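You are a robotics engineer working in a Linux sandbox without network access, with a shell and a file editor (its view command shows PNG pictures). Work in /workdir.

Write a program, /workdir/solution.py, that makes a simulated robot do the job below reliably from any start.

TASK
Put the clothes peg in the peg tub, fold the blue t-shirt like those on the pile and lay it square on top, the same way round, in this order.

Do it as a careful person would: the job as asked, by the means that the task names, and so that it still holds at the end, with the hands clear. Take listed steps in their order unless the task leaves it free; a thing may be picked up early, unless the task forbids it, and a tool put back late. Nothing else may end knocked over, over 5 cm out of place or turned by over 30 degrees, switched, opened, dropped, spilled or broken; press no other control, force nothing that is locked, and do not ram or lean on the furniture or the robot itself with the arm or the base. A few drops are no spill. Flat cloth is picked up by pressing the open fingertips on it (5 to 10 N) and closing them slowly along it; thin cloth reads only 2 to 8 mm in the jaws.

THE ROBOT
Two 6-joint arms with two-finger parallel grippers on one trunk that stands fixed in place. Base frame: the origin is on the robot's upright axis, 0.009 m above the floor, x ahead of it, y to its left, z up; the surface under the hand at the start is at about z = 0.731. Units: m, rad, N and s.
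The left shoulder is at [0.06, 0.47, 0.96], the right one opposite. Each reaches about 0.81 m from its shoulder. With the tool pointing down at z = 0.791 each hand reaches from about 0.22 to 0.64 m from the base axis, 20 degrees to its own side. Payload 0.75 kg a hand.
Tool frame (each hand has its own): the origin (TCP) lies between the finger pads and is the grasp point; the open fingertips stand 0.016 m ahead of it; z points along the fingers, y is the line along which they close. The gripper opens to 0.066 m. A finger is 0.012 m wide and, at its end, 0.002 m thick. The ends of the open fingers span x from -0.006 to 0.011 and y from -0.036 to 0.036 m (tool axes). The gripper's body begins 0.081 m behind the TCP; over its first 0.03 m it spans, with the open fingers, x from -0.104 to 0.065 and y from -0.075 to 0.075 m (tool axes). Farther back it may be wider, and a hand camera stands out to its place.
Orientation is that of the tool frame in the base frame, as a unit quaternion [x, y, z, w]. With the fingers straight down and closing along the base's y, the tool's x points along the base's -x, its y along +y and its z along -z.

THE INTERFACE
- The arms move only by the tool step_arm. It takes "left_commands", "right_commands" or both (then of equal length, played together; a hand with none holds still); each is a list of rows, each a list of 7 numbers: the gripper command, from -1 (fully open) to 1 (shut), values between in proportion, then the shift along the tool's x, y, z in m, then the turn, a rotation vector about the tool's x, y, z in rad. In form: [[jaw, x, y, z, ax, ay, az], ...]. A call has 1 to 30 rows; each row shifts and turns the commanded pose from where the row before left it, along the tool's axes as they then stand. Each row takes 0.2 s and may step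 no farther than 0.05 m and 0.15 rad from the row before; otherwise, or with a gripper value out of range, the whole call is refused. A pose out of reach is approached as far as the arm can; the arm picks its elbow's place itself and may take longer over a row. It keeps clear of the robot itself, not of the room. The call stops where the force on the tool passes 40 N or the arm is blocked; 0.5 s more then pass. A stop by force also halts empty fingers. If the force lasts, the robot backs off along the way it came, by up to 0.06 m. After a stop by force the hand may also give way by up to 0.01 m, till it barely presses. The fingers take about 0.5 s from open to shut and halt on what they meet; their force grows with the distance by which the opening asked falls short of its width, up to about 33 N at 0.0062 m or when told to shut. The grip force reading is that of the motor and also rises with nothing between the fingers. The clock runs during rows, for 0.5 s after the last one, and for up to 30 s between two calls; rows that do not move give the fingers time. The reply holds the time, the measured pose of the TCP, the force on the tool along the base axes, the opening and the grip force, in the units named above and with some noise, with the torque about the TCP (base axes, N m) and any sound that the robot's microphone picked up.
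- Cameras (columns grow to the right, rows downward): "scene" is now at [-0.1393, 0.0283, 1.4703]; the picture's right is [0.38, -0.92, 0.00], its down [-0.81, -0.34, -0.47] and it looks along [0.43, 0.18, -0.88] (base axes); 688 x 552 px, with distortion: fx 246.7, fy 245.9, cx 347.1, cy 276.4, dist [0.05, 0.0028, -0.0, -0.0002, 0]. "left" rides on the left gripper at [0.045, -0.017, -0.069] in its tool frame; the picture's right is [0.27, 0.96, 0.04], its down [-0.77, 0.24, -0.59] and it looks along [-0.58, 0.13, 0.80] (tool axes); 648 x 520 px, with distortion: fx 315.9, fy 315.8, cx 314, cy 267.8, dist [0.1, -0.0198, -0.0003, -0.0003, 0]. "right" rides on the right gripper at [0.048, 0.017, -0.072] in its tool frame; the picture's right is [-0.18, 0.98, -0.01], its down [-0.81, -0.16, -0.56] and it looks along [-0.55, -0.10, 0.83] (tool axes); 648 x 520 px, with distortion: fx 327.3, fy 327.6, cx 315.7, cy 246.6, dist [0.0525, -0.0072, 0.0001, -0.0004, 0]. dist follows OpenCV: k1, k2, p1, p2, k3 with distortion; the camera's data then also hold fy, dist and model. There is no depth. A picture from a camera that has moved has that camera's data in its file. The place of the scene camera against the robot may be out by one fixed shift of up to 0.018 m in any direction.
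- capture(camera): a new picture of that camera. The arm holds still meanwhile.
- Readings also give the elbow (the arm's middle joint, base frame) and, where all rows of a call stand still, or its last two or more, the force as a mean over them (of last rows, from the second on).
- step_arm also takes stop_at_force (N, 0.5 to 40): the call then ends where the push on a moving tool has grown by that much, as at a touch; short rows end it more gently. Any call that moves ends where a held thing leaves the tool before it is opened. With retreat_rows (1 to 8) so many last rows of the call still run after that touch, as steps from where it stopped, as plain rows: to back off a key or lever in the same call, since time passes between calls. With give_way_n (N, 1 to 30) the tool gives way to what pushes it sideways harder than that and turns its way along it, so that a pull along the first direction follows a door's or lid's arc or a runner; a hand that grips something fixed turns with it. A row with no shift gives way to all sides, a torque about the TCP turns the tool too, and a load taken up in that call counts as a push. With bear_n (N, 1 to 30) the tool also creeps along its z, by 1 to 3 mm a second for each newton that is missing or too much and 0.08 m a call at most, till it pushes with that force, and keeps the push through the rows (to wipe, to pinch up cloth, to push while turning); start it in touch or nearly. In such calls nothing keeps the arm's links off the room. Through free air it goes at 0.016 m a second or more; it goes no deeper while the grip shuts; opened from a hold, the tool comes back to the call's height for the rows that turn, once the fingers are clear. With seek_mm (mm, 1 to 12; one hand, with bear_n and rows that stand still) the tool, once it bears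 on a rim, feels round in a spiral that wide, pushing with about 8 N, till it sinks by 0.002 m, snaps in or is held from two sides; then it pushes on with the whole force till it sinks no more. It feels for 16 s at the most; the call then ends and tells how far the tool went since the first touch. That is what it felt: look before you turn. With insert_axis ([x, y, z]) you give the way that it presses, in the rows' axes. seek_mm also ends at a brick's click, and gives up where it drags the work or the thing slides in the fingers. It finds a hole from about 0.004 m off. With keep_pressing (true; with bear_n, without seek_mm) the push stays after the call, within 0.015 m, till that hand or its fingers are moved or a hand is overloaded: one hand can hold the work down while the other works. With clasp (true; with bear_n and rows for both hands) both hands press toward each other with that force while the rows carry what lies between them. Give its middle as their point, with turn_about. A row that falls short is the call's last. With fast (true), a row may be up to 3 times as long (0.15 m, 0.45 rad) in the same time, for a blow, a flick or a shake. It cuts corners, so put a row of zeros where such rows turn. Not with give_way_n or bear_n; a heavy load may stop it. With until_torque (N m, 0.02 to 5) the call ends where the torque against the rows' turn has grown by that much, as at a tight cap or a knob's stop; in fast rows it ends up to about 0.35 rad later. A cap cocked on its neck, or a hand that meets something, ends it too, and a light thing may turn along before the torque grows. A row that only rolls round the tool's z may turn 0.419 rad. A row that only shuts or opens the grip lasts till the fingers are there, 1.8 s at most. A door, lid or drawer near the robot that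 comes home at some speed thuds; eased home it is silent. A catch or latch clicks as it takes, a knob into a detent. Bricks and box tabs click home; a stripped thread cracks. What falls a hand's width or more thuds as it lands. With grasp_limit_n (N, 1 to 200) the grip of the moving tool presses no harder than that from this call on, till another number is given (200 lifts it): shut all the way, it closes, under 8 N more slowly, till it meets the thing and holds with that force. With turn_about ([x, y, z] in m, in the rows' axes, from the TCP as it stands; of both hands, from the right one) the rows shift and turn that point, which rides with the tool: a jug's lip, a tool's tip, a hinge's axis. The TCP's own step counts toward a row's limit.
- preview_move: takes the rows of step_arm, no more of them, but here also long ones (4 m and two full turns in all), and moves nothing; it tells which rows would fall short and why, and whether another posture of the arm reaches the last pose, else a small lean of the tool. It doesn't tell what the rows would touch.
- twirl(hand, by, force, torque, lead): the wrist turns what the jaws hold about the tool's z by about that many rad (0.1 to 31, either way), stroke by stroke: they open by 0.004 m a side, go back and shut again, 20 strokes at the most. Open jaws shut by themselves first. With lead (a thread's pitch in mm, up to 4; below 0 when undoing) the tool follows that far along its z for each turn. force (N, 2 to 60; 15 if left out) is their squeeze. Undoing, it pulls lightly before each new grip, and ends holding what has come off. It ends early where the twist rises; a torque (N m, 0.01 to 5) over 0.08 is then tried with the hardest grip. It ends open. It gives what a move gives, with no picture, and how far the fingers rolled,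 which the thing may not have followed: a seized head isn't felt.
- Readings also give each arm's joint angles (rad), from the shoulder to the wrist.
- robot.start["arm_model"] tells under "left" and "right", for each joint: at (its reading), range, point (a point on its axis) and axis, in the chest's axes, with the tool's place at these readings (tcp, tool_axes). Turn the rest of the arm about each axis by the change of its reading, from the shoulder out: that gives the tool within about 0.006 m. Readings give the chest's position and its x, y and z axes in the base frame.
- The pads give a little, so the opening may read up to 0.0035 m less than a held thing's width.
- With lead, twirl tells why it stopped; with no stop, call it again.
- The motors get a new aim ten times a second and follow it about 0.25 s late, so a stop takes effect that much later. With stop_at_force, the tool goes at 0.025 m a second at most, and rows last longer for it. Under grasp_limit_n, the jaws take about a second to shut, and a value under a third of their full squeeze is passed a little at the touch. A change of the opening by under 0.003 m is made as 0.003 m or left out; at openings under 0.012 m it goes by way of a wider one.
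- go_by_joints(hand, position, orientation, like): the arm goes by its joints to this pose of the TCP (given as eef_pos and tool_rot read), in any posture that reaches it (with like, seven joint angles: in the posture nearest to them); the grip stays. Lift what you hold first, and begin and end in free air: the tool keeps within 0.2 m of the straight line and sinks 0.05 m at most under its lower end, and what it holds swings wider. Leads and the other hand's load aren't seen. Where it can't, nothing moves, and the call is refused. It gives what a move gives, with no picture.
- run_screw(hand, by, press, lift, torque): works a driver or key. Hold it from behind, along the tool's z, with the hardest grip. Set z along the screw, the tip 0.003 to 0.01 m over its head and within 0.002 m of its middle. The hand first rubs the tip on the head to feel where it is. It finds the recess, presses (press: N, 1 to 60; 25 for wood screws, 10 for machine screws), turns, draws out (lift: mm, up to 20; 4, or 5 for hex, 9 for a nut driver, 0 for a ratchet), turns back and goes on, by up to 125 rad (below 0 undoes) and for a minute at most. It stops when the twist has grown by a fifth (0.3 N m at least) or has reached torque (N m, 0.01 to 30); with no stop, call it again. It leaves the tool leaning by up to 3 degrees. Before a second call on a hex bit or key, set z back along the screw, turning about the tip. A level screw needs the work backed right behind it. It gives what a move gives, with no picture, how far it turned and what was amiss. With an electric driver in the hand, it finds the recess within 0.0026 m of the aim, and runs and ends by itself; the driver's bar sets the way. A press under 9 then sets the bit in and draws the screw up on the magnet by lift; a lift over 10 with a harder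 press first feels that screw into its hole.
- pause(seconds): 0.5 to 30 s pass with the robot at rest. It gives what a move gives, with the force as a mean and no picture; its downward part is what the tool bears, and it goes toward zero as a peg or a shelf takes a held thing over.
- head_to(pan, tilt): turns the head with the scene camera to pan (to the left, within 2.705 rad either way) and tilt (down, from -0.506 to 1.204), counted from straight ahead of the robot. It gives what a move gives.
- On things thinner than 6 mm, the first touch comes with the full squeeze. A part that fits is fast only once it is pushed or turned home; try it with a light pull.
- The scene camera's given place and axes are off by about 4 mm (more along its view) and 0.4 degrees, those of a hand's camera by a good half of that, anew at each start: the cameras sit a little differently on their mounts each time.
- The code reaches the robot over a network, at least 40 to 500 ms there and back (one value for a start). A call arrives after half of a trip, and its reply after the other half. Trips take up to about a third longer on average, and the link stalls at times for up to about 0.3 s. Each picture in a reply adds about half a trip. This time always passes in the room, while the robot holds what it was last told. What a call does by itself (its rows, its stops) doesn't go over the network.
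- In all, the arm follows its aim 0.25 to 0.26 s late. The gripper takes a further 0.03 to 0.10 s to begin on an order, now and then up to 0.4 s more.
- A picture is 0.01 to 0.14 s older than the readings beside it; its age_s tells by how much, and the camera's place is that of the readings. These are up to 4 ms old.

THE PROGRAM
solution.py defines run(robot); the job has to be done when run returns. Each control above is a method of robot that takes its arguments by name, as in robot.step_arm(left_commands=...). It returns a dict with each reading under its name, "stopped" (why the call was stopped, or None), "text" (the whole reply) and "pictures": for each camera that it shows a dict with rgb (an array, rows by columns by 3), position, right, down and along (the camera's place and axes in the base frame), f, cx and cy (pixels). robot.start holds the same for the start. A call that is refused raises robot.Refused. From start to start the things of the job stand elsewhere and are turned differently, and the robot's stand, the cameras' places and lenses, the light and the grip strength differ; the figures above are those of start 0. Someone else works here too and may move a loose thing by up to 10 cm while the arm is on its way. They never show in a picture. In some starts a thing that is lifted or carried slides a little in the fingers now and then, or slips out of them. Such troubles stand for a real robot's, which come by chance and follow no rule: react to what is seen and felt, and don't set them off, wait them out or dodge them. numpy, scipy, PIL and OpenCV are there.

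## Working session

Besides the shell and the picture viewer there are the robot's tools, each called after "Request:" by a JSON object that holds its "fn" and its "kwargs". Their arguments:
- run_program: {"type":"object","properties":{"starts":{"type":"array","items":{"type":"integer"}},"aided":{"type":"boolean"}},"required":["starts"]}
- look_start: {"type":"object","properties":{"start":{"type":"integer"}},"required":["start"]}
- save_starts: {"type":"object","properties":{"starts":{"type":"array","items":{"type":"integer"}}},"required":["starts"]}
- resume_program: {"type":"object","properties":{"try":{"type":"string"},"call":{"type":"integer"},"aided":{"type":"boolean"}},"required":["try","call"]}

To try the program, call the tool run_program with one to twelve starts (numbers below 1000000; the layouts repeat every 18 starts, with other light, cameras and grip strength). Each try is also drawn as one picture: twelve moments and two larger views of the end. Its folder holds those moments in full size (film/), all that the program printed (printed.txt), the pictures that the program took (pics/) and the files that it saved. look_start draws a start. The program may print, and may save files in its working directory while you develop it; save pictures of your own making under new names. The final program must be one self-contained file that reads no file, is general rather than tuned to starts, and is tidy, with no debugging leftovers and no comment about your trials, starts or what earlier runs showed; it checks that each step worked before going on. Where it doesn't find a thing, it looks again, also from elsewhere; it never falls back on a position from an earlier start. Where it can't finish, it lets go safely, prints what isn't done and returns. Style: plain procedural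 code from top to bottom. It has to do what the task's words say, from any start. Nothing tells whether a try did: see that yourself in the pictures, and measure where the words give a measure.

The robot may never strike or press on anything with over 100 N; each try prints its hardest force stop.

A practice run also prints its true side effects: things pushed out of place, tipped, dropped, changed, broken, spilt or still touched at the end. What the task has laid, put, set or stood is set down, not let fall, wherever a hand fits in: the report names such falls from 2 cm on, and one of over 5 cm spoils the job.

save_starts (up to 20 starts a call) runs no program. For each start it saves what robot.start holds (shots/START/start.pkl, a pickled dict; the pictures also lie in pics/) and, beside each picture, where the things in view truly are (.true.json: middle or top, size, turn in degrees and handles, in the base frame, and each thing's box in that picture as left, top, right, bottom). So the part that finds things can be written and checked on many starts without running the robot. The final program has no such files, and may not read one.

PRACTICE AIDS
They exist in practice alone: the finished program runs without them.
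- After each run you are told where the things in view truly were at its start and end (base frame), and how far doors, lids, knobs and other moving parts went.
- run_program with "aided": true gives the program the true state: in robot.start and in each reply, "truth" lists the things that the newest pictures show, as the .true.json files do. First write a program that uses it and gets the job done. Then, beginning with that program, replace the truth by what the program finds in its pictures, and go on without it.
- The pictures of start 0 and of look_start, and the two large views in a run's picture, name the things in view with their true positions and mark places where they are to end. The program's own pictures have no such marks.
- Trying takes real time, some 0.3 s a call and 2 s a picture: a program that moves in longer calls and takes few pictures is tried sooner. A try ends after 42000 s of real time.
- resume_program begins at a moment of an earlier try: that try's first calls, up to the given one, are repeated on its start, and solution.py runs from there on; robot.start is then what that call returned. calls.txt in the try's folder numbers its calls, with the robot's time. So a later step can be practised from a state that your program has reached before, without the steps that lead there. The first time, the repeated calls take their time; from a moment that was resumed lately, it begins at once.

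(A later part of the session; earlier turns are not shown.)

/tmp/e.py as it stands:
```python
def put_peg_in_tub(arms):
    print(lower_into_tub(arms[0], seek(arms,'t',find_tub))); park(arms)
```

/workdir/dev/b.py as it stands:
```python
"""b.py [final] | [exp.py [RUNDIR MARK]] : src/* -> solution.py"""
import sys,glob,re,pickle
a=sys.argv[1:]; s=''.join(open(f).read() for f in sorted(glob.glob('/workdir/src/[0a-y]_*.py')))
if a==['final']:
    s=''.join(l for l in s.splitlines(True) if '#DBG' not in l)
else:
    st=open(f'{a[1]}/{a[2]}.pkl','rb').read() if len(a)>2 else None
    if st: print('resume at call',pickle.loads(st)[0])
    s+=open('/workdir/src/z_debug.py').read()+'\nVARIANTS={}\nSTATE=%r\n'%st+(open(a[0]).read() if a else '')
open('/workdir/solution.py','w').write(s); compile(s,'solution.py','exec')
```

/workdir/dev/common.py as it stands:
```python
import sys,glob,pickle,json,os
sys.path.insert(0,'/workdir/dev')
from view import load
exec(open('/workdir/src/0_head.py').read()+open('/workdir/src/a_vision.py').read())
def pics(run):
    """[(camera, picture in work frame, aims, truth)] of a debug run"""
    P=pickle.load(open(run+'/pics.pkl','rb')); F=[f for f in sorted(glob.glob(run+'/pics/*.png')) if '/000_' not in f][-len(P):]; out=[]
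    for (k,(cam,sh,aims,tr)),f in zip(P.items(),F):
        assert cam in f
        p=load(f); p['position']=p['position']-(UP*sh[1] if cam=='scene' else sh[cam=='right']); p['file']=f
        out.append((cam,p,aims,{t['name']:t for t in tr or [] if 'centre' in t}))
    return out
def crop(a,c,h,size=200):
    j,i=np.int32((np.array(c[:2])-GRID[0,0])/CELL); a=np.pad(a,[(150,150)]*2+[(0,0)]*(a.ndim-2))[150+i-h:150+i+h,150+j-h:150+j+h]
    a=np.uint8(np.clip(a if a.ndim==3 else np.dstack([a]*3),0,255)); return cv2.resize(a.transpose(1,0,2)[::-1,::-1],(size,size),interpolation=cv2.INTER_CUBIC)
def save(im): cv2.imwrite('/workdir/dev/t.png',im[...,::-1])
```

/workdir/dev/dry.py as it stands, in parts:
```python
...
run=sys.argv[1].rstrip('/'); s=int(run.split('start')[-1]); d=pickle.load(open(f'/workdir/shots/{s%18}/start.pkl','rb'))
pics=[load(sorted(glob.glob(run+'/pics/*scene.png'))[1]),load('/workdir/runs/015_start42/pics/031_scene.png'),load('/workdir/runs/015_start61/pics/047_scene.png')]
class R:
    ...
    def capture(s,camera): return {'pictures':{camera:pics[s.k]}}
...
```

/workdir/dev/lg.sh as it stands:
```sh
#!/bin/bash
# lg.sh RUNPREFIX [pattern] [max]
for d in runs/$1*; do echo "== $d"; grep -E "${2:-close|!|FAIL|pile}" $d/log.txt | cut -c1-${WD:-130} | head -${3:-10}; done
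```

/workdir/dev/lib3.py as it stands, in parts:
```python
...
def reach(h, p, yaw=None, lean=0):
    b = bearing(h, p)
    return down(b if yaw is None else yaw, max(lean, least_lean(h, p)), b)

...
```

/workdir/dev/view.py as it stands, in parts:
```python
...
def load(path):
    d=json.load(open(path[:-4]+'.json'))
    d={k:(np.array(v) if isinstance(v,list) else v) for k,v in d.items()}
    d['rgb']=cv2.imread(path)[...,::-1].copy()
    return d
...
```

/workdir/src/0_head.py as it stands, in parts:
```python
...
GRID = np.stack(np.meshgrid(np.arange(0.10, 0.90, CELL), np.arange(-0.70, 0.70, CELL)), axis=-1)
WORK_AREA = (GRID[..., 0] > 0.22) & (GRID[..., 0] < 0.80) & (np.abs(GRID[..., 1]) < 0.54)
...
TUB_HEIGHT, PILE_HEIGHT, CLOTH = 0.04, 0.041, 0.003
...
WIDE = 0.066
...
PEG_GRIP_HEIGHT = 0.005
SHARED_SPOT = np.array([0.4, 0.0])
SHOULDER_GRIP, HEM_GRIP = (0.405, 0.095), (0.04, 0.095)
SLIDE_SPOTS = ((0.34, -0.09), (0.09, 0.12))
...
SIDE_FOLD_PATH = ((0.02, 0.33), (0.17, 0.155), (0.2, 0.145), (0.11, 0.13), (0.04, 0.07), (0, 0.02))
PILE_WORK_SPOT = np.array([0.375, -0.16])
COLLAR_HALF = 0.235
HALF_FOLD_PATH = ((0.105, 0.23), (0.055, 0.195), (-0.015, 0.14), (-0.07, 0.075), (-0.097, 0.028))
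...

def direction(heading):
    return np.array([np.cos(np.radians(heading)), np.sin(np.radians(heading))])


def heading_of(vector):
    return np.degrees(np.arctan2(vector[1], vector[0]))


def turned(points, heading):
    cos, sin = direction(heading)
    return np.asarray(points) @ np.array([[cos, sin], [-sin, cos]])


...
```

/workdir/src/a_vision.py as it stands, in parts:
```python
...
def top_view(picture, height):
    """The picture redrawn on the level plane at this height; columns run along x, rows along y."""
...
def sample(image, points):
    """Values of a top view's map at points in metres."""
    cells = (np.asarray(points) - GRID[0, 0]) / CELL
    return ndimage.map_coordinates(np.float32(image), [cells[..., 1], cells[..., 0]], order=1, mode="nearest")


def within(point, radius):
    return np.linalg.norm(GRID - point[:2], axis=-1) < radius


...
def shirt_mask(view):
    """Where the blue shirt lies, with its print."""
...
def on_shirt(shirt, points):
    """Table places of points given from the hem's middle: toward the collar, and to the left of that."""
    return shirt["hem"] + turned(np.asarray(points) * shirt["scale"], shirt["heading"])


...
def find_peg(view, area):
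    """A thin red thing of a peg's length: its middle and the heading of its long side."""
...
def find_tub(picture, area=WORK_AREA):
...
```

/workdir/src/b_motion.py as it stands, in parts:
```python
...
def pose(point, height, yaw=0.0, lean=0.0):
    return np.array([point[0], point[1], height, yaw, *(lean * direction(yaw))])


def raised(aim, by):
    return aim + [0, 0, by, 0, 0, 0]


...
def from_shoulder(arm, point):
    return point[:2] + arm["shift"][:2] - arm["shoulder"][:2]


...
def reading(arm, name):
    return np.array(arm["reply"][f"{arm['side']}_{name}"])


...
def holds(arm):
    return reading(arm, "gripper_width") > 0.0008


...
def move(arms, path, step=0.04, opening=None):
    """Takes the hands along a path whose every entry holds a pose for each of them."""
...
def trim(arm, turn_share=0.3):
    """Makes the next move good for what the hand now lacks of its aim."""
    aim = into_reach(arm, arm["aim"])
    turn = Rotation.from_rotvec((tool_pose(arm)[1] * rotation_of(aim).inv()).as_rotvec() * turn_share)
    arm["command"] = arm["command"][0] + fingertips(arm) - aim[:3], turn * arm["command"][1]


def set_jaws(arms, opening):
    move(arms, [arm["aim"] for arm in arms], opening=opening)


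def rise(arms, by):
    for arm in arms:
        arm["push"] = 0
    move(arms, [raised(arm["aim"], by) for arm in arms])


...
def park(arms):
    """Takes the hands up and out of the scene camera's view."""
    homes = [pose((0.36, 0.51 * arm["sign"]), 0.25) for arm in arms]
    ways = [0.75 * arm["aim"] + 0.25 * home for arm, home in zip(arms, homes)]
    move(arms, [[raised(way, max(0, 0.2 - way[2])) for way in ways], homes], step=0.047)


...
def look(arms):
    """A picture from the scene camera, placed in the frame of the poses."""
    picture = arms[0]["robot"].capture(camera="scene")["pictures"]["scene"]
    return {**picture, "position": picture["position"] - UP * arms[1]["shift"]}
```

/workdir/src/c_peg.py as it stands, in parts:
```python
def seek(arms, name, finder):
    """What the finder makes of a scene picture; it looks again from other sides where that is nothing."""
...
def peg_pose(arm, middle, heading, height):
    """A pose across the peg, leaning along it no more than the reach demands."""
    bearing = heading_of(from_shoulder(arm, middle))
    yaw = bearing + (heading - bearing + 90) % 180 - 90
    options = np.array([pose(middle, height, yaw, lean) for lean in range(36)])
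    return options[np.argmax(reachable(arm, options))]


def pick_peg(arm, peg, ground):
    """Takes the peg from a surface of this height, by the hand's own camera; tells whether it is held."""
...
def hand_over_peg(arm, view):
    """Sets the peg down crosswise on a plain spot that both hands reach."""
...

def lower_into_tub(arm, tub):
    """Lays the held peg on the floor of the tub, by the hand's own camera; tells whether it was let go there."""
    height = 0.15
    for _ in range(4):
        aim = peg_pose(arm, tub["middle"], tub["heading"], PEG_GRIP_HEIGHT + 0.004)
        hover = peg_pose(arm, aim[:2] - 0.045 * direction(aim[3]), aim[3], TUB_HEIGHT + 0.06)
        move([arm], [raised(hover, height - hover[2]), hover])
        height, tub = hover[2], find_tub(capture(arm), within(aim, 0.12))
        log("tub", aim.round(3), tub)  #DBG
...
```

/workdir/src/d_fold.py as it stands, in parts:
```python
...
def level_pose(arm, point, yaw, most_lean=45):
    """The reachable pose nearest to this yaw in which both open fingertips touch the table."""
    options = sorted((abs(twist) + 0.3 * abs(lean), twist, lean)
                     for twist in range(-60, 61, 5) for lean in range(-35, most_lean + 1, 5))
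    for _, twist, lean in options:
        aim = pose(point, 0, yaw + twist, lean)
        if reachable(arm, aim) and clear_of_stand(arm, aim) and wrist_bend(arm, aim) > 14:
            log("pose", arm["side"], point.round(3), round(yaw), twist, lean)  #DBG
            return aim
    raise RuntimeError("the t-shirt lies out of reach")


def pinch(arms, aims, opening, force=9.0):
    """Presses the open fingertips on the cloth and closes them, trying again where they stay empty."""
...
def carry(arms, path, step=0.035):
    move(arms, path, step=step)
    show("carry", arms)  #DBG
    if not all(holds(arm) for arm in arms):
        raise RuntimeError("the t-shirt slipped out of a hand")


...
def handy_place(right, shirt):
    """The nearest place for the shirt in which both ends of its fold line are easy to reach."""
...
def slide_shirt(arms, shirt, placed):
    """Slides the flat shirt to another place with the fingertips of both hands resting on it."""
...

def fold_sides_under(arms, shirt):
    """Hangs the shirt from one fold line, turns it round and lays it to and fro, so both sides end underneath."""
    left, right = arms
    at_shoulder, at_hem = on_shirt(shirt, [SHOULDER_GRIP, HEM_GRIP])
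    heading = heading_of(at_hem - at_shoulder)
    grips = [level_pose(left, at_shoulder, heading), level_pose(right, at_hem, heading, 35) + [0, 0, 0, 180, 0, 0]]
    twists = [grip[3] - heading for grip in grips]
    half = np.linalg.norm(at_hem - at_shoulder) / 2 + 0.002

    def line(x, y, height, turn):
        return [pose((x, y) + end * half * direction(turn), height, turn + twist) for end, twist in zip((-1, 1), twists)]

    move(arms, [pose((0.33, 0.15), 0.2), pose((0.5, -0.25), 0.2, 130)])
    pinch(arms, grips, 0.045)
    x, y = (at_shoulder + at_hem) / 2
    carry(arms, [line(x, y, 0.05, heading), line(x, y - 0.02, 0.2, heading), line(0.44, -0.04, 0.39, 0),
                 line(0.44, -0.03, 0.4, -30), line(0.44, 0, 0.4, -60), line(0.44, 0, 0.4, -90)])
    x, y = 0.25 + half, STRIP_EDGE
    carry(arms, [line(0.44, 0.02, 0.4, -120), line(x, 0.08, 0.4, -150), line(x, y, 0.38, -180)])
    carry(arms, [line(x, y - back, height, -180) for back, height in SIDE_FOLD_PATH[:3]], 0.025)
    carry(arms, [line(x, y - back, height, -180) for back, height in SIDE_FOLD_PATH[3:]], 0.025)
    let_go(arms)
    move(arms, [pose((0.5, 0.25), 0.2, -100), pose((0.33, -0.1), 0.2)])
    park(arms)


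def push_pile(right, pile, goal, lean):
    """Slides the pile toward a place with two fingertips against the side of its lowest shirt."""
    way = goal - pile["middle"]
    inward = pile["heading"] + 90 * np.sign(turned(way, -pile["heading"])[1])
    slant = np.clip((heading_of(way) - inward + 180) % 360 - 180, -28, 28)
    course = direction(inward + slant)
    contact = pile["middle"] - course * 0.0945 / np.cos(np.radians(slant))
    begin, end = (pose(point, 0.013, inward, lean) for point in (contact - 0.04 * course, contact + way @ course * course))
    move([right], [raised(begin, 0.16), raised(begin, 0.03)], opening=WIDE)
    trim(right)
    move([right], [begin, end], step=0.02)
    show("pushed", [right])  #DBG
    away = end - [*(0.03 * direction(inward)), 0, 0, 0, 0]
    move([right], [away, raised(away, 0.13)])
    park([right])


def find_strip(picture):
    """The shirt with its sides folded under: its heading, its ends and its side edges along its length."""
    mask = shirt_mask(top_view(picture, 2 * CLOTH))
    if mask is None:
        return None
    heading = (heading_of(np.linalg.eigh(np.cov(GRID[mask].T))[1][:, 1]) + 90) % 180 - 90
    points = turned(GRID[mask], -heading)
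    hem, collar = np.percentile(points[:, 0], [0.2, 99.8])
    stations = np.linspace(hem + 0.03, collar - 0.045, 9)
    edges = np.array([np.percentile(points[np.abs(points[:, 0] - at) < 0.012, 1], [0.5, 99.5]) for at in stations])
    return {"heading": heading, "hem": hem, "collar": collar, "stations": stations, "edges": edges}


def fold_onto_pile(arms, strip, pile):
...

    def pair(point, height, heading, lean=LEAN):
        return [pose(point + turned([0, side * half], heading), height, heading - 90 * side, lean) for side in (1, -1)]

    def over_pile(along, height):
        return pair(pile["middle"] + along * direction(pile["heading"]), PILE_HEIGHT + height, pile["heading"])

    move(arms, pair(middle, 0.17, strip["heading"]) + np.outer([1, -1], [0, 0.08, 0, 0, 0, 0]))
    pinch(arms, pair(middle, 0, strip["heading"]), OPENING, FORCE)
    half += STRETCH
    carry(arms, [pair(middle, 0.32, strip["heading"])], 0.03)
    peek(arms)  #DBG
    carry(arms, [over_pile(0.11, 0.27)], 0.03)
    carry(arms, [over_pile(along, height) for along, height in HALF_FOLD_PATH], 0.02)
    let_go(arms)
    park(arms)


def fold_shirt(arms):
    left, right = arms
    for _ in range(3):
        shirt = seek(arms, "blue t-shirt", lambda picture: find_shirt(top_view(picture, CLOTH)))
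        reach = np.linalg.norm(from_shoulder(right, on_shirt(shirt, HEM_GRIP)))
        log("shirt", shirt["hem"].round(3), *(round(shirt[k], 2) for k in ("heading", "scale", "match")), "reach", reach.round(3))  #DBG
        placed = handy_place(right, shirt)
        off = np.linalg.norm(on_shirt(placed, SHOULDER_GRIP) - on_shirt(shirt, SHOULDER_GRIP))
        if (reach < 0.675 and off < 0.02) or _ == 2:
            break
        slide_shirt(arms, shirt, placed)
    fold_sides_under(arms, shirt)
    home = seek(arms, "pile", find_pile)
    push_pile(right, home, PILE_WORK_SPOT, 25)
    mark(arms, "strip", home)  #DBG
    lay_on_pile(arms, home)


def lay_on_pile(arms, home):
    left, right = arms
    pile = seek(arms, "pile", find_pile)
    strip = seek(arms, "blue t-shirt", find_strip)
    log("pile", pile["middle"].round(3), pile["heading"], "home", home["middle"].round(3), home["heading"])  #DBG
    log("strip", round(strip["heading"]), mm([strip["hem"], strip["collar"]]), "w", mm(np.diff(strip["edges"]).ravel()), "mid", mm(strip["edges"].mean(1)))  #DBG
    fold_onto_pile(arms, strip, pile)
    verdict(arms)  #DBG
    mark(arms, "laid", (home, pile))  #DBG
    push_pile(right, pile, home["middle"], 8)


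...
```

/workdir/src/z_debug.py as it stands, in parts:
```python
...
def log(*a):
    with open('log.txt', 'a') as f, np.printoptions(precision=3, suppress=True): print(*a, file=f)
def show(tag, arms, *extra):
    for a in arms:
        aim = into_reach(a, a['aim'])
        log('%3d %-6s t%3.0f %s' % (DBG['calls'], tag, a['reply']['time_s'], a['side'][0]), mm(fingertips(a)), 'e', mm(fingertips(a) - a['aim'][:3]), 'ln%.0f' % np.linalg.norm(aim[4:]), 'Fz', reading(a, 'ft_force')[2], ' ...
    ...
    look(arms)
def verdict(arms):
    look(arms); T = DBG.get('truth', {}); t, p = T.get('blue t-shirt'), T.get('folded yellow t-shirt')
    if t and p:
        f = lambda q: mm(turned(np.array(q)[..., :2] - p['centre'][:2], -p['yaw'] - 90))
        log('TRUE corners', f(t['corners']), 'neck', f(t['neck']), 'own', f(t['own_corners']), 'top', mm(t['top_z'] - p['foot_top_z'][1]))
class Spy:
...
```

View /workdir/dev/t.png

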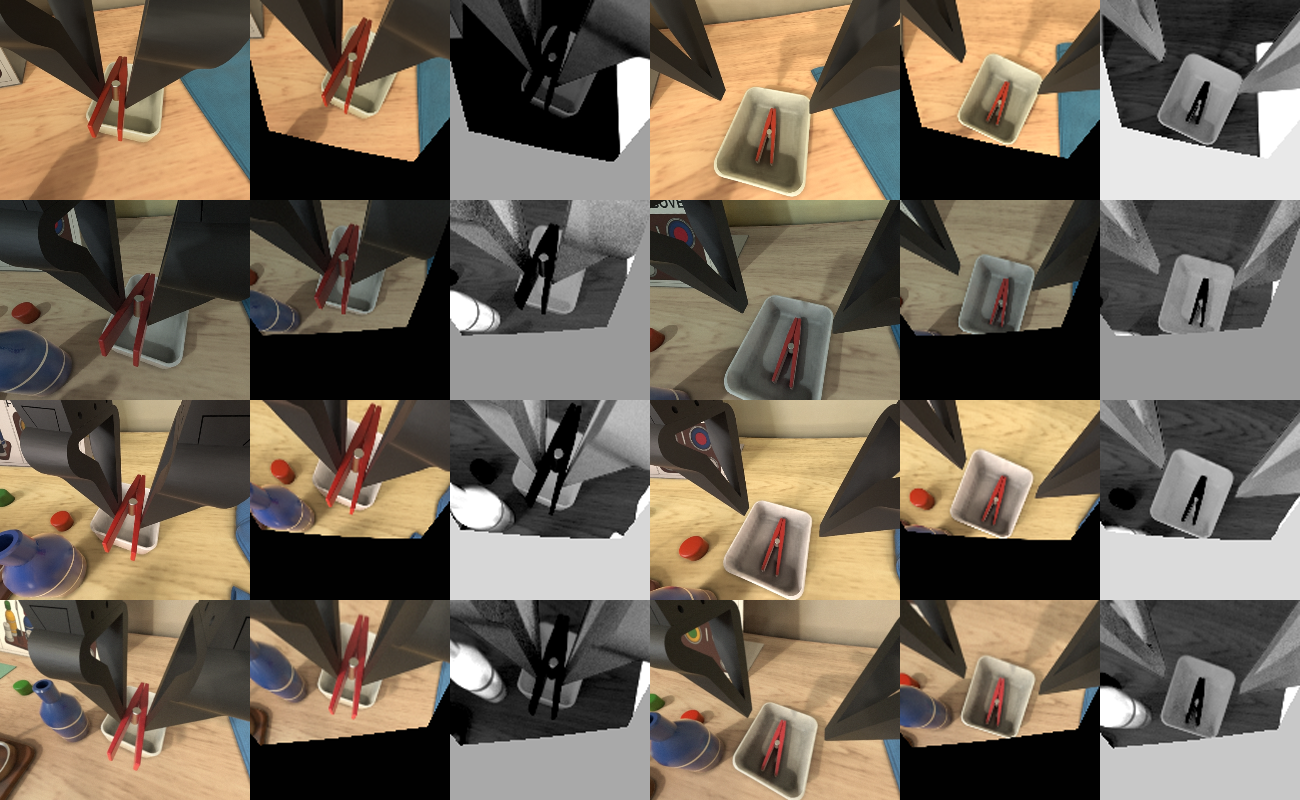

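```bash
cd /workdir && python3 - <<'E'
s=open('src/c_peg.py').read()
s=s[:s.index("def lower_into_tub")]+'''def lower_into_tub(arms, tub):
    """Lays the peg that the left hand holds on the floor of the tub; tells whether it was let go."""
    left = arms[0]
    for _ in range(3):
        move([left], peg_pose(left, tub["middle"], tub["heading"], 0.155))
        tub = seek(arms, "peg tub", find_tub)
        log("tub", left["aim"], tub)  #DBG
        if np.linalg.norm(tub["middle"] - left["aim"][:2]) < 0.015:
            break
    aim = peg_pose(left, tub["middle"], tub["heading"], PEG_GRIP_HEIGHT + 0.004)
    move([left], [raised(aim, 0.14), raised(aim, TUB_HEIGHT + 0.012)])
    trim(left)
    free = reading(left, "ft_force")[2]
    move([left], raised(aim, TUB_HEIGHT - 0.016), step=0.01)
    show("rim", [left], free)  #DBG
    if reading(left, "ft_force")[2] - free > 4:
        rise([left], 0.1)
        return False
    move([left], aim, step=0.012)
    show("in tub", [left])  #DBG
    set_jaws([left], reading(left, "gripper_width") + 0.014)
    rise([left], 0.06)
    move([left], raised(aim, 0.1), opening=WIDE)
    return True


def lies_in_tub(peg, tub):
    return peg is not None and np.all(np.abs(turned(peg["middle"] - tub["middle"], -tub["heading"])) < (0.032, 0.032))


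def holds_peg(arm):
    return arm["opening"] == 0 and holds(arm)


def put_peg_in_tub(arms):
    left, right = arms
    for _ in range(8):
        picture = look(arms)
        tub = find_tub(picture) or seek(arms, "peg tub", find_tub)
        outside = WORK_AREA & ~within(tub["middle"], 0.05)
        peg = None if holds_peg(left) else find_peg(top_view(picture, 0.012), outside)
        if peg is not None:
            cloth = shirt_mask(top_view(picture, CLOTH))
            arm = left if np.linalg.norm(from_shoulder(left, peg["middle"])) < 0.66 else right
            picked = pick_peg(arm, peg, 0 if cloth is None else CLOTH * sample(cloth, [peg["middle"]])[0])
            if picked and arm is right:
                hand_over_peg(right, top_view(picture, CLOTH))
            if not picked or arm is right:
                park([arm])
                continue
            rise([left], 0.07)
        if not holds_peg(left):
            move([left], [peg_pose(left, tub["middle"], tub["heading"], height) for height in (0.16, 0.11)], opening=WIDE)
        elif not lower_into_tub(arms, tub):
            continue
        peg = find_peg(top_view(capture(left), 0.015), within(left["aim"], 0.06))
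        rise([left], 0.05)
        park([left])
        log("inside", peg)  #DBG
        if lies_in_tub(peg, seek(arms, "peg tub", find_tub)):
            return
    raise RuntimeError("the peg could not be put in the tub")


'''
open('src/c_peg.py','w').write(s)

s=open('src/d_fold.py').read()
s=s.replace('''    raise RuntimeError("the t-shirt lies out of reach")
''','''    return None
''')
s=s.replace('''def fold_sides_under(arms, shirt):
    """Hangs the shirt from one fold line, turns it round and lays it to and fro, so both sides end underneath."""
    left, right = arms
    at_shoulder, at_hem = on_shirt(shirt, [SHOULDER_GRIP, HEM_GRIP])
    heading = heading_of(at_hem - at_shoulder)
    grips = [level_pose(left, at_shoulder, heading), level_pose(right, at_hem, heading, 35) + [0, 0, 0, 180, 0, 0]]
''','''def fold_line_grips(arms, shirt, most_twist):
    """Poses that pinch both ends of the fold line, closing along it; None where one is out of reach."""
    at_shoulder, at_hem = on_shirt(shirt, [SHOULDER_GRIP, HEM_GRIP])
    heading = heading_of(at_hem - at_shoulder)
    grips = [level_pose(arms[0], at_shoulder, heading), level_pose(arms[1], at_hem, heading, 35)]
    if any(grip is None or abs(grip[3] - heading) > most_twist for grip in grips):
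        return None
    return [grips[0], grips[1] + [0, 0, 0, 180, 0, 0]]


def fold_sides_under(arms, grips):
    """Hangs the shirt from one fold line, turns it round and lays it to and fro, so both sides end underneath."""
    at_shoulder, at_hem = (grip[:2] for grip in grips)
    heading = heading_of(at_hem - at_shoulder)
''')
s=s.replace('''        placed = handy_place(right, shirt)
        off = np.linalg.norm(on_shirt(placed, SHOULDER_GRIP) - on_shirt(shirt, SHOULDER_GRIP))
        if (reach < 0.675 and off < 0.02) or _ == 2:
            break
        slide_shirt(arms, shirt, placed)
    fold_sides_under(arms, shirt)
''','''        grips = fold_line_grips(arms, shirt, most_twist)
        if grips:
            break
        slide_shirt(arms, shirt, handy_place(right, shirt))
    else:
        raise RuntimeError("the t-shirt lies out of reach")
    fold_sides_under(arms, grips)
''').replace('''    for _ in range(3):
        shirt = seek''','''    for most_twist in (8, 18, 33):
        shirt = seek''').replace("on_shirt(shirt, HEM_GRIP)))\n","on_shirt(shirt, HEM_GRIP)))  #DBG\n")
old=s[s.index("    def over_pile("):s.index("def fold_shirt")]
new='''    def over_pile(along, height):
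        ahead = direction(pile["heading"])
        tilt = np.interp(along, (-0.08, 0.08), (TILT, 0))
        return np.add(pair(pile["middle"] + along * ahead, PILE_HEIGHT + height, pile["heading"]), [0, 0, 0, 0, *(tilt * ahead)])

    move(arms, pair(middle, 0.17, strip["heading"]) + np.outer([1, -1], [0, 0.08, 0, 0, 0, 0]))
    pinch(arms, pair(middle, 0, strip["heading"]), OPENING, FORCE)
    half += STRETCH
    carry(arms, [pair(middle, 0.3, strip["heading"]), over_pile(0.14, 0.25)], 0.03)
    carry(arms, [over_pile(along, height) for along, height in HALF_FOLD_PATH], 0.02)
    verdict(arms, "held")  #DBG
    set_jaws(arms, 0.035)
    move(arms, over_pile(HALF_FOLD_PATH[-1][0] - 0.03, 0.09), step=0.02)
    park(arms)


'''
s=s.replace(old,new).replace("def pair(point, height, heading, lean=LEAN)","def pair(point, height, heading)").replace("heading - 90 * side, lean)","heading - 90 * side, LEAN)")
s=s.replace("    verdict(arms)  #DBG\n","    verdict(arms, 'laid')  #DBG\n").replace('''    push_pile(right, pile, home["middle"], 8)
''','''    push_pile(right, pile, home["middle"] + [np.clip(0.325 - home["middle"][0], 0, 0.015), 0], 8)
    verdict(arms, 'end')  #DBG
''').replace('''    move([right], [away, raised(away, 0.13)])
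''','''    move([right], [away, raised(away, 0.13)])
    capture(right)  #DBG
''')
open('src/d_fold.py','w').write(s)
s=open('src/0_head.py').read()
s=s[:s.index("COLLAR_HALF")]+'''COLLAR_HALF = 0.225
HALF_FOLD_PATH = ((0.145, 0.17), (0.08, 0.165), (0, 0.11), (-0.055, 0.055), (-0.085, 0.02))
INSET, LEAN, OPENING, FORCE, STRETCH, TILT = 0.026, 30, 0.06, 11, 0.002, 0


'''+s[s.index("def direction"):]
s=s.replace("np.array([0.375, -0.16])","np.array([0.36, -0.155])").replace("(0.405, 0.095), (0.04, 0.095)","(0.405, 0.098), (0.04, 0.098)")
open('src/0_head.py','w').write(s)
s=open('src/z_debug.py').read()
s=s.replace("def verdict(arms):","def verdict(arms, tag):").replace("log('TRUE corners',","log('TRUE', tag,")
s=s.replace("    look(arms); T =","""    if tag == 'laid':
        p = DBG['truth'].get('folded yellow t-shirt', {'centre': [.36, -.155]})['centre']
        move(arms[:1], pose(np.array(p[:2]) + [0, .2], 0.1, -90, 10), opening=WIDE); capture(arms[0]); park(arms[:1])
    look(arms); T =""")
open('src/z_debug.py','w').write(s)
E
cat > /tmp/e2.py <<'E'
P2=((0.145, 0.175), (0.08, 0.17), (0, 0.115), (-0.06, 0.055), (-0.092, 0.02))
VARIANTS={186:dict(OPENING=.045,HALF_FOLD_PATH=P2),187:dict(OPENING=.045,HALF_FOLD_PATH=P2,TILT=22),188:dict(TILT=22),189:dict(TILT=22,STRETCH=.006),190:dict(LEAN=15,TILT=22),192:dict(LEAN=42,TILT=15)}
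E
cat /tmp/e.py /tmp/e2.py > /tmp/e3.py; python3 dev/b.py /tmp/e3.py && python3 dev/dry.py runs/019_start119 | grep -v drawn | tail -n 6; python3 dev/b.py /tmp/e2.py
```

```text
    left = arms[0]
           ~~~~^^^
KeyError: 0

end wall 1
```

```bash
cd /workdir && cat > /tmp/e.py <<'E'
def put_peg_in_tub(arms):
    print(lower_into_tub(arms, seek(arms,'t',find_tub))); park(arms)
E
cat /tmp/e.py /tmp/e2.py > /tmp/e3.py; python3 dev/b.py /tmp/e3.py && python3 dev/dry.py runs/019_start119 | grep -v drawn | tail -n 9; python3 dev/b.py /tmp/e2.py
```

```text
pose right [ 0.559 -0.16 ] 32 0 0
shirt [ 0.658 -0.044] 176.33 1.01 0.79 reach 0.642
pose left [ 0.243 -0.117] -4 45 -25
pose right [ 0.611 -0.141] -4 0 20
pose left [0.321 0.068] -57 0 0
pose right [ 0.559 -0.16 ] 32 0 0
FAILED the t-shirt lies out of reach
end wall 2
```

```bash
cd /workdir && python3 dev/b.py /tmp/e3.py && python3 dev/dry.py runs/019_start121 | grep -v drawn | tail -n 6; python3 dev/b.py /tmp/e2.py
```

```text
mark strip 59 t 81.00000000000004 wall 2
pile [ 0.378 -0.196] -7 home [ 0.378 -0.196] -7
strip -1 [199, 619] w [168, 172, 172, 172, 168, 170, 170, 170, 172] mid [103, 106, 102, 103, 104, 104, 103, 104, 106]
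mark laid 77 t 122.60000000000005 wall 3
end wall 3
```

Request:
{"fn": "run_program", "kwargs": {"starts": [181,184,186,187,188,189,190,192], "aided": true}}

```text
start 181: the program ran to its end; ended at 218 s after 130 calls; force stops 0; side effects: tee pile was pushed out of place; picture: runs/021_start181/film.png
truly, at the start (base frame, m): clothes peg middle [0.644, -0.111, 0.742], turned 12.0 degrees; peg tub top [0.457, 0.377, 0.737], turned -50.0 degrees; blue t-shirt middle [0.414, 0.082, 0.736], its own corners (two of the hem, then the upper outer ends) [[0.658, -0.051, 0.735], [0.618, 0.278, 0.735], [0.378, 0.163, 0.748], [0.321, -0.174, 0.735]], the middle of its top edge [0.213, 0.07, 0.735], 95% lying open; peg tub middle [0.457, 0.377, 0.752], turned -50.0 degrees; folded yellow t-shirt middle [0.395, -0.312, 0.764], turned -77.0 degrees; oil bottle middle [0.283, 0.422, 0.786], turned -77.0 degrees; vinegar bottle middle [0.372, 0.475, 0.786], turned -89.0 degrees; folded white t-shirt middle [0.394, -0.304, 0.743], turned -79.0 degrees; red cap middle [0.425, 0.536, 0.744], turned -118.0 degrees; green cap middle [0.441, 0.643, 0.744], turned -104.0 degrees; cruet stand middle [0.3, 0.626, 0.804], turned -84.0 degrees
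truly, at the end (base frame, m): blue t-shirt middle [0.395, -0.297, 0.782], its own corners (two of the hem, then the upper outer ends) [[0.428, -0.304, 0.778], [0.428, -0.291, 0.782], [0.469, -0.352, 0.758], [0.473, -0.258, 0.776]], the middle of its top edge [0.521, -0.224, 0.789], 35% lying open; folded yellow t-shirt middle [0.4, -0.284, 0.764], turned -60.0 degrees; folded white t-shirt middle [0.384, -0.233, 0.743], turned -66.0 degrees

start 184: the program ran to its end; ended at 238 s after 111 calls; force stops 0; side effects: none; picture: runs/021_start184/film.png
truly, at the start (base frame, m): clothes peg middle [0.592, -0.2, 0.746], turned -7.0 degrees; peg tub top [0.566, 0.3, 0.742], turned -87.0 degrees; blue t-shirt middle [0.417, 0.041, 0.741], its own corners (two of the hem, then the upper outer ends) [[0.644, -0.13, 0.74], [0.652, 0.202, 0.741], [0.308, 0.265, 0.746], [0.295, -0.207, 0.741]], the middle of its top edge [0.215, 0.048, 0.74], 100% lying open; vinegar bottle middle [0.375, 0.447, 0.788], turned -32.0 degrees; oil bottle middle [0.304, 0.463, 0.788], turned -53.0 degrees; peg tub middle [0.566, 0.3, 0.758], turned -87.0 degrees; shaker cap middle [0.25, 0.414, 0.747], turned -47.0 degrees; shaker cap middle [0.23, 0.499, 0.747], turned -134.0 degrees; folded yellow t-shirt middle [0.38, -0.334, 0.77], turned -100.0 degrees; folded white t-shirt middle [0.378, -0.336, 0.748], turned -103.0 degrees
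truly, at the end (base frame, m): blue t-shirt middle [0.369, -0.329, 0.791], its own corners (two of the hem, then the upper outer ends) [[0.412, -0.347, 0.782], [0.362, -0.327, 0.795], [0.428, -0.403, 0.791], [0.438, -0.351, 0.782]], the middle of its top edge [0.507, -0.373, 0.775], 35% lying open; folded yellow t-shirt middle [0.377, -0.324, 0.77], turned -107.0 degrees

start 186: the program ran to its end; ended at 92 s after 70 calls; force stops 0; side effects: none; picture: runs/021_start186/film.png
truly, at the start (base frame, m): clothes peg middle [0.554, -0.206, 0.743], turned 8.0 degrees; peg tub top [0.588, 0.268, 0.738], turned -111.0 degrees; blue t-shirt middle [0.446, 0.02, 0.736], its own corners (two of the hem, then the upper outer ends) [[0.664, -0.163, 0.736], [0.689, 0.169, 0.736], [0.351, 0.281, 0.737], [0.312, -0.222, 0.737]], the middle of its top edge [0.243, 0.036, 0.736], 100% lying open; folded yellow t-shirt middle [0.366, -0.365, 0.765], turned -94.0 degrees; oil bottle middle [0.404, 0.397, 0.788], turned -90.0 degrees; folded white t-shirt middle [0.364, -0.362, 0.744], turned -97.0 degrees; shaker cap middle [0.282, 0.401, 0.744], turned -75.0 degrees; vinegar bottle middle [0.507, 0.378, 0.788], turned -96.0 degrees; peg tub middle [0.588, 0.268, 0.754], turned -111.0 degrees
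truly, at the end (base frame, m): clothes peg middle [0.605, 0.266, 0.747], turned 165.0 degrees; peg tub top [0.595, 0.268, 0.738], turned -110.0 degrees; blue t-shirt middle [0.446, 0.021, 0.736], its own corners (two of the hem, then the upper outer ends) [[0.664, -0.163, 0.736], [0.689, 0.169, 0.737], [0.351, 0.28, 0.737], [0.312, -0.221, 0.737]], the middle of its top edge [0.244, 0.036, 0.736], 100% lying open; folded yellow t-shirt middle [0.366, -0.365, 0.765], turned -94.0 degrees; folded white t-shirt middle [0.364, -0.362, 0.744], turned -97.0 degrees; peg tub middle [0.595, 0.268, 0.754], turned -110.0 degrees
Not done: the peg tub was not found

start 187: the program ran to its end; ended at 212 s after 106 calls; force stops 0; side effects: none; picture: runs/021_start187/film.png
truly, at the start (base frame, m): clothes peg middle [0.531, -0.106, 0.747], turned -3.0 degrees; peg tub top [0.492, 0.349, 0.743], turned -72.0 degrees; blue t-shirt middle [0.413, 0.095, 0.741], its own corners (two of the hem, then the upper outer ends) [[0.656, -0.054, 0.74], [0.632, 0.278, 0.741], [0.28, 0.339, 0.742], [0.317, -0.165, 0.742]], the middle of its top edge [0.211, 0.081, 0.74], 100% lying open; peg tub middle [0.492, 0.349, 0.758], turned -72.0 degrees; vinegar bottle middle [0.393, 0.504, 0.795], turned -79.0 degrees; oil bottle middle [0.293, 0.474, 0.795], turned -75.0 degrees; red cap middle [0.494, 0.567, 0.75], turned -41.0 degrees; folded yellow t-shirt middle [0.49, -0.296, 0.77], turned -76.0 degrees; shaker cap middle [0.236, 0.525, 0.749], turned -75.0 degrees; green cap middle [0.445, 0.658, 0.75], turned -74.0 degrees; folded white t-shirt middle [0.489, -0.287, 0.749], turned -79.0 degrees; cruet stand middle [0.33, 0.63, 0.814], turned -76.0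 degrees
truly, at the end (base frame, m): blue t-shirt middle [0.49, -0.31, 0.792], its own corners (two of the hem, then the upper outer ends) [[0.55, -0.208, 0.786], [0.585, -0.334, 0.786], [0.571, -0.285, 0.787], [0.556, -0.281, 0.792]], the middle of its top edge [0.604, -0.279, 0.78], 32% lying open; folded yellow t-shirt middle [0.489, -0.309, 0.77], turned -79.0 degrees; folded white t-shirt middle [0.495, -0.293, 0.749], turned -77.0 degrees

start 188: the program ran to its end; ended at 83 s after 60 calls; force stops 0; side effects: none; picture: runs/021_start188/film.png
truly, at the start (base frame, m): clothes peg middle [0.557, -0.214, 0.743], turned 4.0 degrees; peg tub top [0.546, 0.357, 0.74], turned -119.0 degrees; blue t-shirt middle [0.423, 0.035, 0.739], its own corners (two of the hem, then the upper outer ends) [[0.647, -0.137, 0.737], [0.655, 0.195, 0.737], [0.308, 0.286, 0.738], [0.38, -0.118, 0.762]], the middle of its top edge [0.223, 0.033, 0.737], 98% lying open; oil bottle middle [0.353, 0.422, 0.786], turned -133.0 degrees; vinegar bottle middle [0.444, 0.428, 0.786], turned -67.0 degrees; peg tub middle [0.546, 0.357, 0.756], turned -119.0 degrees; shaker cap middle [0.234, 0.447, 0.744], turned -44.0 degrees; folded yellow t-shirt middle [0.329, -0.361, 0.767], turned -86.0 degrees; folded white t-shirt middle [0.33, -0.355, 0.745], turned -89.0 degrees; shaker cap middle [0.244, 0.534, 0.744], turned -78.0 degrees
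truly, at the end (base frame, m): clothes peg middle [0.555, 0.354, 0.747], turned 150.0 degrees; peg tub top [0.55, 0.356, 0.74], turned -119.0 degrees; blue t-shirt middle [0.423, 0.035, 0.739], its own corners (two of the hem, then the upper outer ends) [[0.647, -0.137, 0.737], [0.655, 0.195, 0.738], [0.308, 0.286, 0.738], [0.38, -0.118, 0.762]], the middle of its top edge [0.223, 0.033, 0.737], 98% lying open; folded yellow t-shirt middle [0.329, -0.361, 0.767], turned -86.0 degrees; red cap middle [0.491, 0.47, 0.746], turned -111.0 degrees; folded white t-shirt middle [0.33, -0.355, 0.745], turned -89.0 degrees; peg tub middle [0.55, 0.356, 0.756], turned -119.0 degrees; cruet leaflet middle [0.747, 0.667, 0.865], turned -92.0 degrees
Not done: the peg tub was not found

start 189: the program ran to its end; ended at 193 s after 110 calls; force stops 0; side effects: tee pile was pushed out of place; picture: runs/021_start189/film.png
truly, at the start (base frame, m): clothes peg middle [0.447, -0.157, 0.743], turned 21.0 degrees; peg tub top [0.397, 0.354, 0.738], turned -85.0 degrees; blue t-shirt middle [0.411, 0.063, 0.737], its own corners (two of the hem, then the upper outer ends) [[0.641, -0.106, 0.736], [0.636, 0.227, 0.737], [0.288, 0.306, 0.736], [0.382, -0.036, 0.765]], the middle of its top edge [0.207, 0.051, 0.736], 96% lying open; peg tub middle [0.397, 0.354, 0.755], turned -85.0 degrees; vinegar bottle middle [0.437, 0.467, 0.786], turned -110.0 degrees; oil bottle middle [0.346, 0.473, 0.786], turned -85.0 degrees; folded yellow t-shirt middle [0.429, -0.324, 0.766], turned -92.0 degrees; folded white t-shirt middle [0.427, -0.324, 0.744], turned -94.0 degrees; red cap middle [0.477, 0.609, 0.745], turned -94.0 degrees; cruet stand middle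 [0.342, 0.616, 0.804], turned -95.0 degrees; pepper shaker middle [0.208, 0.594, 0.761], turned -98.0 degrees
truly, at the end (base frame, m): clothes peg middle [0.387, 0.349, 0.747], turned -175.0 degrees; peg tub top [0.399, 0.353, 0.738], turned -85.0 degrees; blue t-shirt middle [0.372, -0.129, 0.786], its own corners (two of the hem, then the upper outer ends) [[0.444, -0.034, 0.774], [0.447, -0.185, 0.783], [0.47, -0.136, 0.777], [0.427, -0.109, 0.794]], the middle of its top edge [0.493, -0.13, 0.763], 35% lying open; folded yellow t-shirt middle [0.367, -0.137, 0.766], turned -89.0 degrees; folded white t-shirt middle [0.37, -0.145, 0.744], turned -87.0 degrees; peg tub middle [0.399, 0.353, 0.755], turned -85.0 degrees; oil bottle middle [0.346, 0.473, 0.786], turned -85.0 degrees; vinegar bottle middle [0.437, 0.467, 0.786], turned -110.0 degrees
Not done: an arm could not go its way

start 190: the program ran to its end; ended at 173 s after 92 calls; force stops 0; side effects: tee pile was pushed out of place; child tee is still touched; picture: runs/021_start190/film.png
truly, at the start (base frame, m): clothes peg middle [0.481, -0.145, 0.749], turned -36.0 degrees; peg tub top [0.57, 0.334, 0.745], turned -81.0 degrees; blue t-shirt middle [0.435, 0.069, 0.744], its own corners (two of the hem, then the upper outer ends) [[0.66, -0.109, 0.743], [0.671, 0.224, 0.743], [0.327, 0.32, 0.743], [0.313, -0.063, 0.762]], the middle of its top edge [0.233, 0.069, 0.743], 100% lying open; oil bottle middle [0.34, 0.419, 0.797], turned -100.0 degrees; vinegar bottle middle [0.465, 0.495, 0.797], turned -93.0 degrees; peg tub middle [0.57, 0.334, 0.761], turned -81.0 degrees; folded yellow t-shirt middle [0.45, -0.346, 0.772], turned -89.0 degrees; shaker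 cap middle [0.254, 0.444, 0.751], turned -135.0 degrees; folded white t-shirt middle [0.448, -0.342, 0.751], turned -92.0 degrees; shaker cap middle [0.267, 0.551, 0.751], turned -95.0 degrees; red cap middle [0.541, 0.61, 0.752], turned -121.0 degrees
truly, at the end (base frame, m): clothes peg middle [0.568, 0.328, 0.753], turned -172.0 degrees; peg tub top [0.573, 0.333, 0.745], turned -81.0 degrees; blue t-shirt middle [0.411, -0.165, 0.803], its own corners (two of the hem, then the upper outer ends) [[0.497, -0.088, 0.789], [0.493, -0.246, 0.764], [0.479, -0.154, 0.795], [0.448, -0.18, 0.804]], the middle of its top edge [0.515, -0.155, 0.779], 27% lying open; folded yellow t-shirt middle [0.392, -0.154, 0.772], turned -89.0 degrees; folded white t-shirt middle [0.397, -0.166, 0.751], turned -88.0 degrees
Not done: an arm could not go its way

start 192: the program ran to its end; ended at 80 s after 60 calls; force stops 0; side effects: none; picture: runs/021_start192/film.png
truly, at the start (base frame, m): clothes peg middle [0.462, -0.138, 0.746], turned 12.0 degrees; peg tub top [0.472, 0.372, 0.742], turned -57.0 degrees; blue t-shirt middle [0.41, 0.064, 0.74], its own corners (two of the hem, then the upper outer ends) [[0.65, -0.091, 0.74], [0.634, 0.242, 0.74], [0.284, 0.311, 0.741], [0.308, -0.193, 0.741]], the middle of its top edge [0.208, 0.055, 0.74], 100% lying open; peg tub middle [0.472, 0.372, 0.759], turned -57.0 degrees; vinegar bottle middle [0.427, 0.47, 0.788], turned -69.0 degrees; oil bottle middle [0.323, 0.46, 0.788], turned -103.0 degrees; folded yellow t-shirt middle [0.421, -0.323, 0.769], turned -84.0 degrees; folded white t-shirt middle [0.421, -0.318, 0.748], turned -87.0 degrees; red cap middle [0.464, 0.592, 0.748], turned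 -126.0 degrees; cruet stand middle [0.321, 0.615, 0.805], turned -97.0 degrees
truly, at the end (base frame, m): clothes peg middle [0.476, 0.378, 0.75], turned -147.0 degrees; peg tub top [0.476, 0.373, 0.742], turned -58.0 degrees; blue t-shirt middle [0.411, 0.065, 0.74], its own corners (two of the hem, then the upper outer ends) [[0.65, -0.091, 0.74], [0.634, 0.242, 0.742], [0.284, 0.311, 0.742], [0.309, -0.192, 0.741]], the middle of its top edge [0.209, 0.055, 0.74], 100% lying open; oil bottle middle [0.323, 0.46, 0.788], turned -103.0 degrees; vinegar bottle middle [0.427, 0.47, 0.788], turned -69.0 degrees; cruet stand middle [0.321, 0.615, 0.805], turned -97.0 degrees; folded yellow t-shirt middle [0.421, -0.323, 0.769], turned -84.0 degrees; peg tub middle [0.476, 0.373, 0.759], turned -58.0 degrees; folded white t-shirt middle [0.421, -0.318, 0.748], turned -87.0 degrees; cruet leaflet middle [0.69, 0.718, 0.863], turned -87.0 degrees
Not done: the peg tub was not found
```

```bash
cd /workdir; for s in 181 184 187 189 190; do WD=165 dev/lg.sh 021_start$s '!|TRUE|^strip|^pile|raise' 16; done;  A=""; for s in 181 184 187 189 190; do A="$A runs/021_start$s"; done; cat > dev/v.py <<'E'
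"""v.py RUNPREFIX.. : per run: shirt before, strip, held, close-up, laid, end"""
exec(open('/workdir/dev/common.py').read())
S=int(os.environ.get('S',230)); rows=[]
for run in sorted(sum([glob.glob('/workdir/runs/'+a+'*') for a in sys.argv[1:]],[])):
    P=pics(run); K=list(pickle.load(open(run+'/pics.pkl','rb'))); mk=lambda n:pickle.load(open(f'{run}/{n}.pkl','rb'))[0] if os.path.exists(f'{run}/{n}.pkl') else None
    a=mk('strip') or (0 if mk('laid') else None)
    if a is None: continue
    sc=[(k,p) for k,p in zip(K,P) if p[0]=='scene' and p[1]['along'][2]<-.3]
    pre=[p for k,p in sc if k<a]; post=[p for k,p in sc if k>a]; lf=[p for k,p in zip(K,P) if p[0]=='left' and k>a]
    def packet(p):
        v=top_view(p[1],.055); m=shirt_mask(v); return crop(v,GRID[m].mean(0) if m is not None else [.4,-.2],85,S)
    r=[crop(top_view(pre[-2][1],.003),[.43,0],150,S)] if len(pre)>1 else []
    r+=[crop(top_view(post[0][1],.003),[.43,-.03],135,S)]+[packet(p) for p in post[2:-1][:2]+post[-1:]]+[cv2.resize(p[1]['rgb'][::-1,::-1][150:,100:600],(S*4//3,S)) for p in lf[-1:]]
    r=np.hstack(r); r=np.ascontiguousarray(np.pad(r,((0,0),(0,S*19//3+1-r.shape[1]),(0,0)))); cv2.putText(r,run[-3:],(4,16),0,.55,(255,255,255),2); rows.append(r)
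save(np.vstack(rows))
E
python3 dev/v.py 021
```

```text
== runs/021_start181
 70 raise  t105 l [249, -34, 12] e [-3, 0, -8] ln10 Fz -1.2 mx0.03 w 3.1
 70 raise  t105 r [598, -113, 16] e [0, 1, -4] ln35 Fz -2.4 mx-0.01 w 0.0
 78 raise  t112 r [595, -116, 12] e [-4, -2, -8] ln35 Fz -0.7 mx-0.03 w 0.0
 89 raise  t124 r [599, -113, 19] e [1, 1, -1] ln35 Fz -1.3 mx0.06 w 1.8
pile [ 0.34  -0.144] 26 home [ 0.378 -0.31 ] 14
strip -4 [201, 623] w [146, 160, 168, 176, 189, 190, 187, 185, 181] mid [127, 127, 127, 122, 117, 117, 118, 123, 126]
111 raise  t180 l [409, 152, 15] e [-2, -2, -5] ln30 Fz -2.5 mx-0.01 w 4.2
111 raise  t180 r [396, 19, 12] e [-5, -1, -8] ln30 Fz -1.5 mx0.02 w 6.5
TRUE held [[-96, -102], [54, -143], [107, 107], [-93, 102]] neck [133, -10] own [[14, -31], [21, -19], [27, -92], [76, -15]] top 37
TRUE laid [[-112, -88], [56, -144], [109, 108], [-96, 104]] neck [134, -10] own [[14, -31], [21, -19], [27, -92], [76, -15]] top 35
TRUE end [[-112, -90], [60, -140], [106, 109], [-97, 102]] neck [135, -9] own [[14, -31], [21, -20], [26, -93], [76, -14]] top 37
== runs/021_start184
 69 raise  t124 l [242, -51, 10] e [-3, 4, -10] ln5 Fz -2.1 mx0.04 w 3.0
 69 raise  t124 r [601, -51, 16] e [0, 2, -4] ln35 Fz -0.7 mx0.01 w 2.3
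pile [ 0.4   -0.152] -19 home [ 0.364 -0.324] -9
strip -3 [214, 634] w [125, 147, 160, 173, 182, 182, 181, 177, 172] mid [118, 115, 112, 109, 109, 111, 114, 118, 122]
 92 raise  t189 l [415, 154, 17] e [-2, 0, -3] ln30 Fz -1.4 mx-0.00 w 4.2
 92 raise  t189 r [409, 25, 14] e [-2, 0, -6] ln30 Fz -0.6 mx-0.01 w 4.2
TRUE held [[87, -132], [93, 109], [-97, 94], [-107, -87]] neck [131, -7] own [[37, -11], [-17, -6], [68, -58], [63, -8]] top 40
TRUE laid [[88, -132], [94, 110], [-108, 95], [-115, -89]] neck [137, -7] own [[39, -11], [-15, -6], [70, -59], [64, -7]] top 35
TRUE end [[96, -126], [97, 108], [-104, 96], [-115, -89]] neck [139, -9] own [[40, -12], [-13, -7], [72, -61], [66, -8]] top 35
== runs/021_start187
 64 raise  t109 l [255, -18, 14] e [-3, 4, -6] ln5 Fz -1.3 mx0.03 w 4.5
 64 raise  t109 r [610, -107, 17] e [1, 2, -3] ln35 Fz -1.8 mx0.01 w 2.9
pile [ 0.418 -0.15 ] 16 home [ 0.478 -0.302] 13
strip -2 [226, 646] w [178, 182, 182, 182, 184, 184, 184, 184, 180] mid [109, 105, 102, 103, 104, 103, 105, 108, 109]
 87 raise  t171 l [424, 157, 14] e [-3, 1, -6] ln30 Fz -2.5 mx-0.01 w 6.6
 87 raise  t171 r [421, 26, 17] e [-1, 1, -3] ln30 Fz -0.9 mx0.03 w 4.0
TRUE held [[-93, -99], [102, -106], [76, 129], [-103, 84]] neck [117, 8] own [[80, 90], [89, -42], [84, 9], [72, 16]] top 33
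TRUE laid [[-100, -96], [103, -106], [77, 128], [-107, 86]] neck [117, 8] own [[80, 90], [89, -42], [85, 8], [72, 16]] top 34
TRUE end [[-100, -99], [104, -106], [75, 120], [-107, 84]] neck [119, 8] own [[79, 88], [89, -43], [85, 8], [71, 15]] top 36
== runs/021_start189
 68 raise  t108 l [257, -55, 16] e [0, 2, -4] ln5 Fz -0.9 mx-0.00 w 2.8
 68 raise  t108 r [611, -119, 14] e [0, -1, -6] ln35 Fz -1.7 mx-0.01 w 3.7
pile [ 0.356 -0.14 ] 2 home [ 0.418 -0.328] -1
strip -1 [207, 634] w [172, 182, 187, 192, 194, 196, 194, 192, 194] mid [98, 102, 102, 102, 101, 101, 102, 102, 103]
 92 raise  t168 l [417, 164, 22] e [7, -4, 2] ln30 Fz -2.5 mx-0.04 w 7.1
 92 raise  t168 r [408, 25, 14] e [-1, -1, -6] ln30 Fz -1.2 mx0.03 w 6.2
    ! 94 right hand short: row 20 (row 20: joint 6 at its end (1 is at the shoulder); short by 0.01 m and 0.017 rad)
 94 !      t178 l [282, -67, 75] e [4, -2, 2] ln37 Fz 0.9 mx0.02 w 7.1
 94 !      t178 r [287, -222, 77] e [3, -2, 4] ln37 Fz 0.4 mx-0.00 w 5.3
    ! 95 left hand short: row 1 (row 1: the arm would meet the robot's body; short by 0.02 m and 0.017 rad)
 95 !      t178 l [271, -64, 61] e [2, 2, 0] ln37 Fz 1.4 mx0.01 w 7.1
 95 !      t178 r [285, -222, 75] e [12, -2, 14] ln37 Fz 0.6 mx-0.04 w 5.3
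    ! 95 right hand short: row 1 (row 1: joint 6 at its end (1 is at the shoulder); short by 0.035 m and 0.017 rad)
 95 !      t178 l [271, -64, 61] e [2, 2, 0] ln37 Fz 1.4 mx0.01 w 7.1
 95 !      t178 r [285, -222, 75] e [12, -2, 14] ln37 Fz 0.6 mx-0.04 w 5.3
TRUE held [[-91, -86], [107, -122], [97, 124], [-93, 108]] neck [125, 7] own [[78, 102], [79, -49], [103, -1], [56, 28]] top 56
== runs/021_start190
 64 raise  t102 l [258, -21, 13] e [-1, 3, -7] ln5 Fz -0.5 mx-0.03 w 3.2
 64 raise  t102 r [607, -110, 17] e [1, 1, -3] ln30 Fz -1.7 mx0.05 w 3.0
pile [ 0.378 -0.146] 2 home [ 0.432 -0.336] 2
strip -1 [216, 650] w [180, 176, 178, 182, 186, 184, 186, 184, 182] mid [98, 95, 94, 93, 94, 94, 95, 97, 99]
 87 raise  t161 l [433, 173, 12] e [6, 19, -8] ln15 Fz -2.1 mx0.24 w 6.5
 87 raise  t161 r [435, 7, 9] e [10, -13, -11] ln15 Fz -0.1 mx0.04 w 4.0
    ! 89 stopped in row 20 (right hand): the arm was blocked (hand on the other arm); the commanded pose is now the measured one
 89 !      t170 l [321, -80, 97] e [21, 0, 24] ln26 Fz -0.3 mx0.01 w 6.3
 89 !      t170 r [335, -248, 83] e [29, -30, 10] ln26 Fz -0.6 mx-0.06 w 4.0
```

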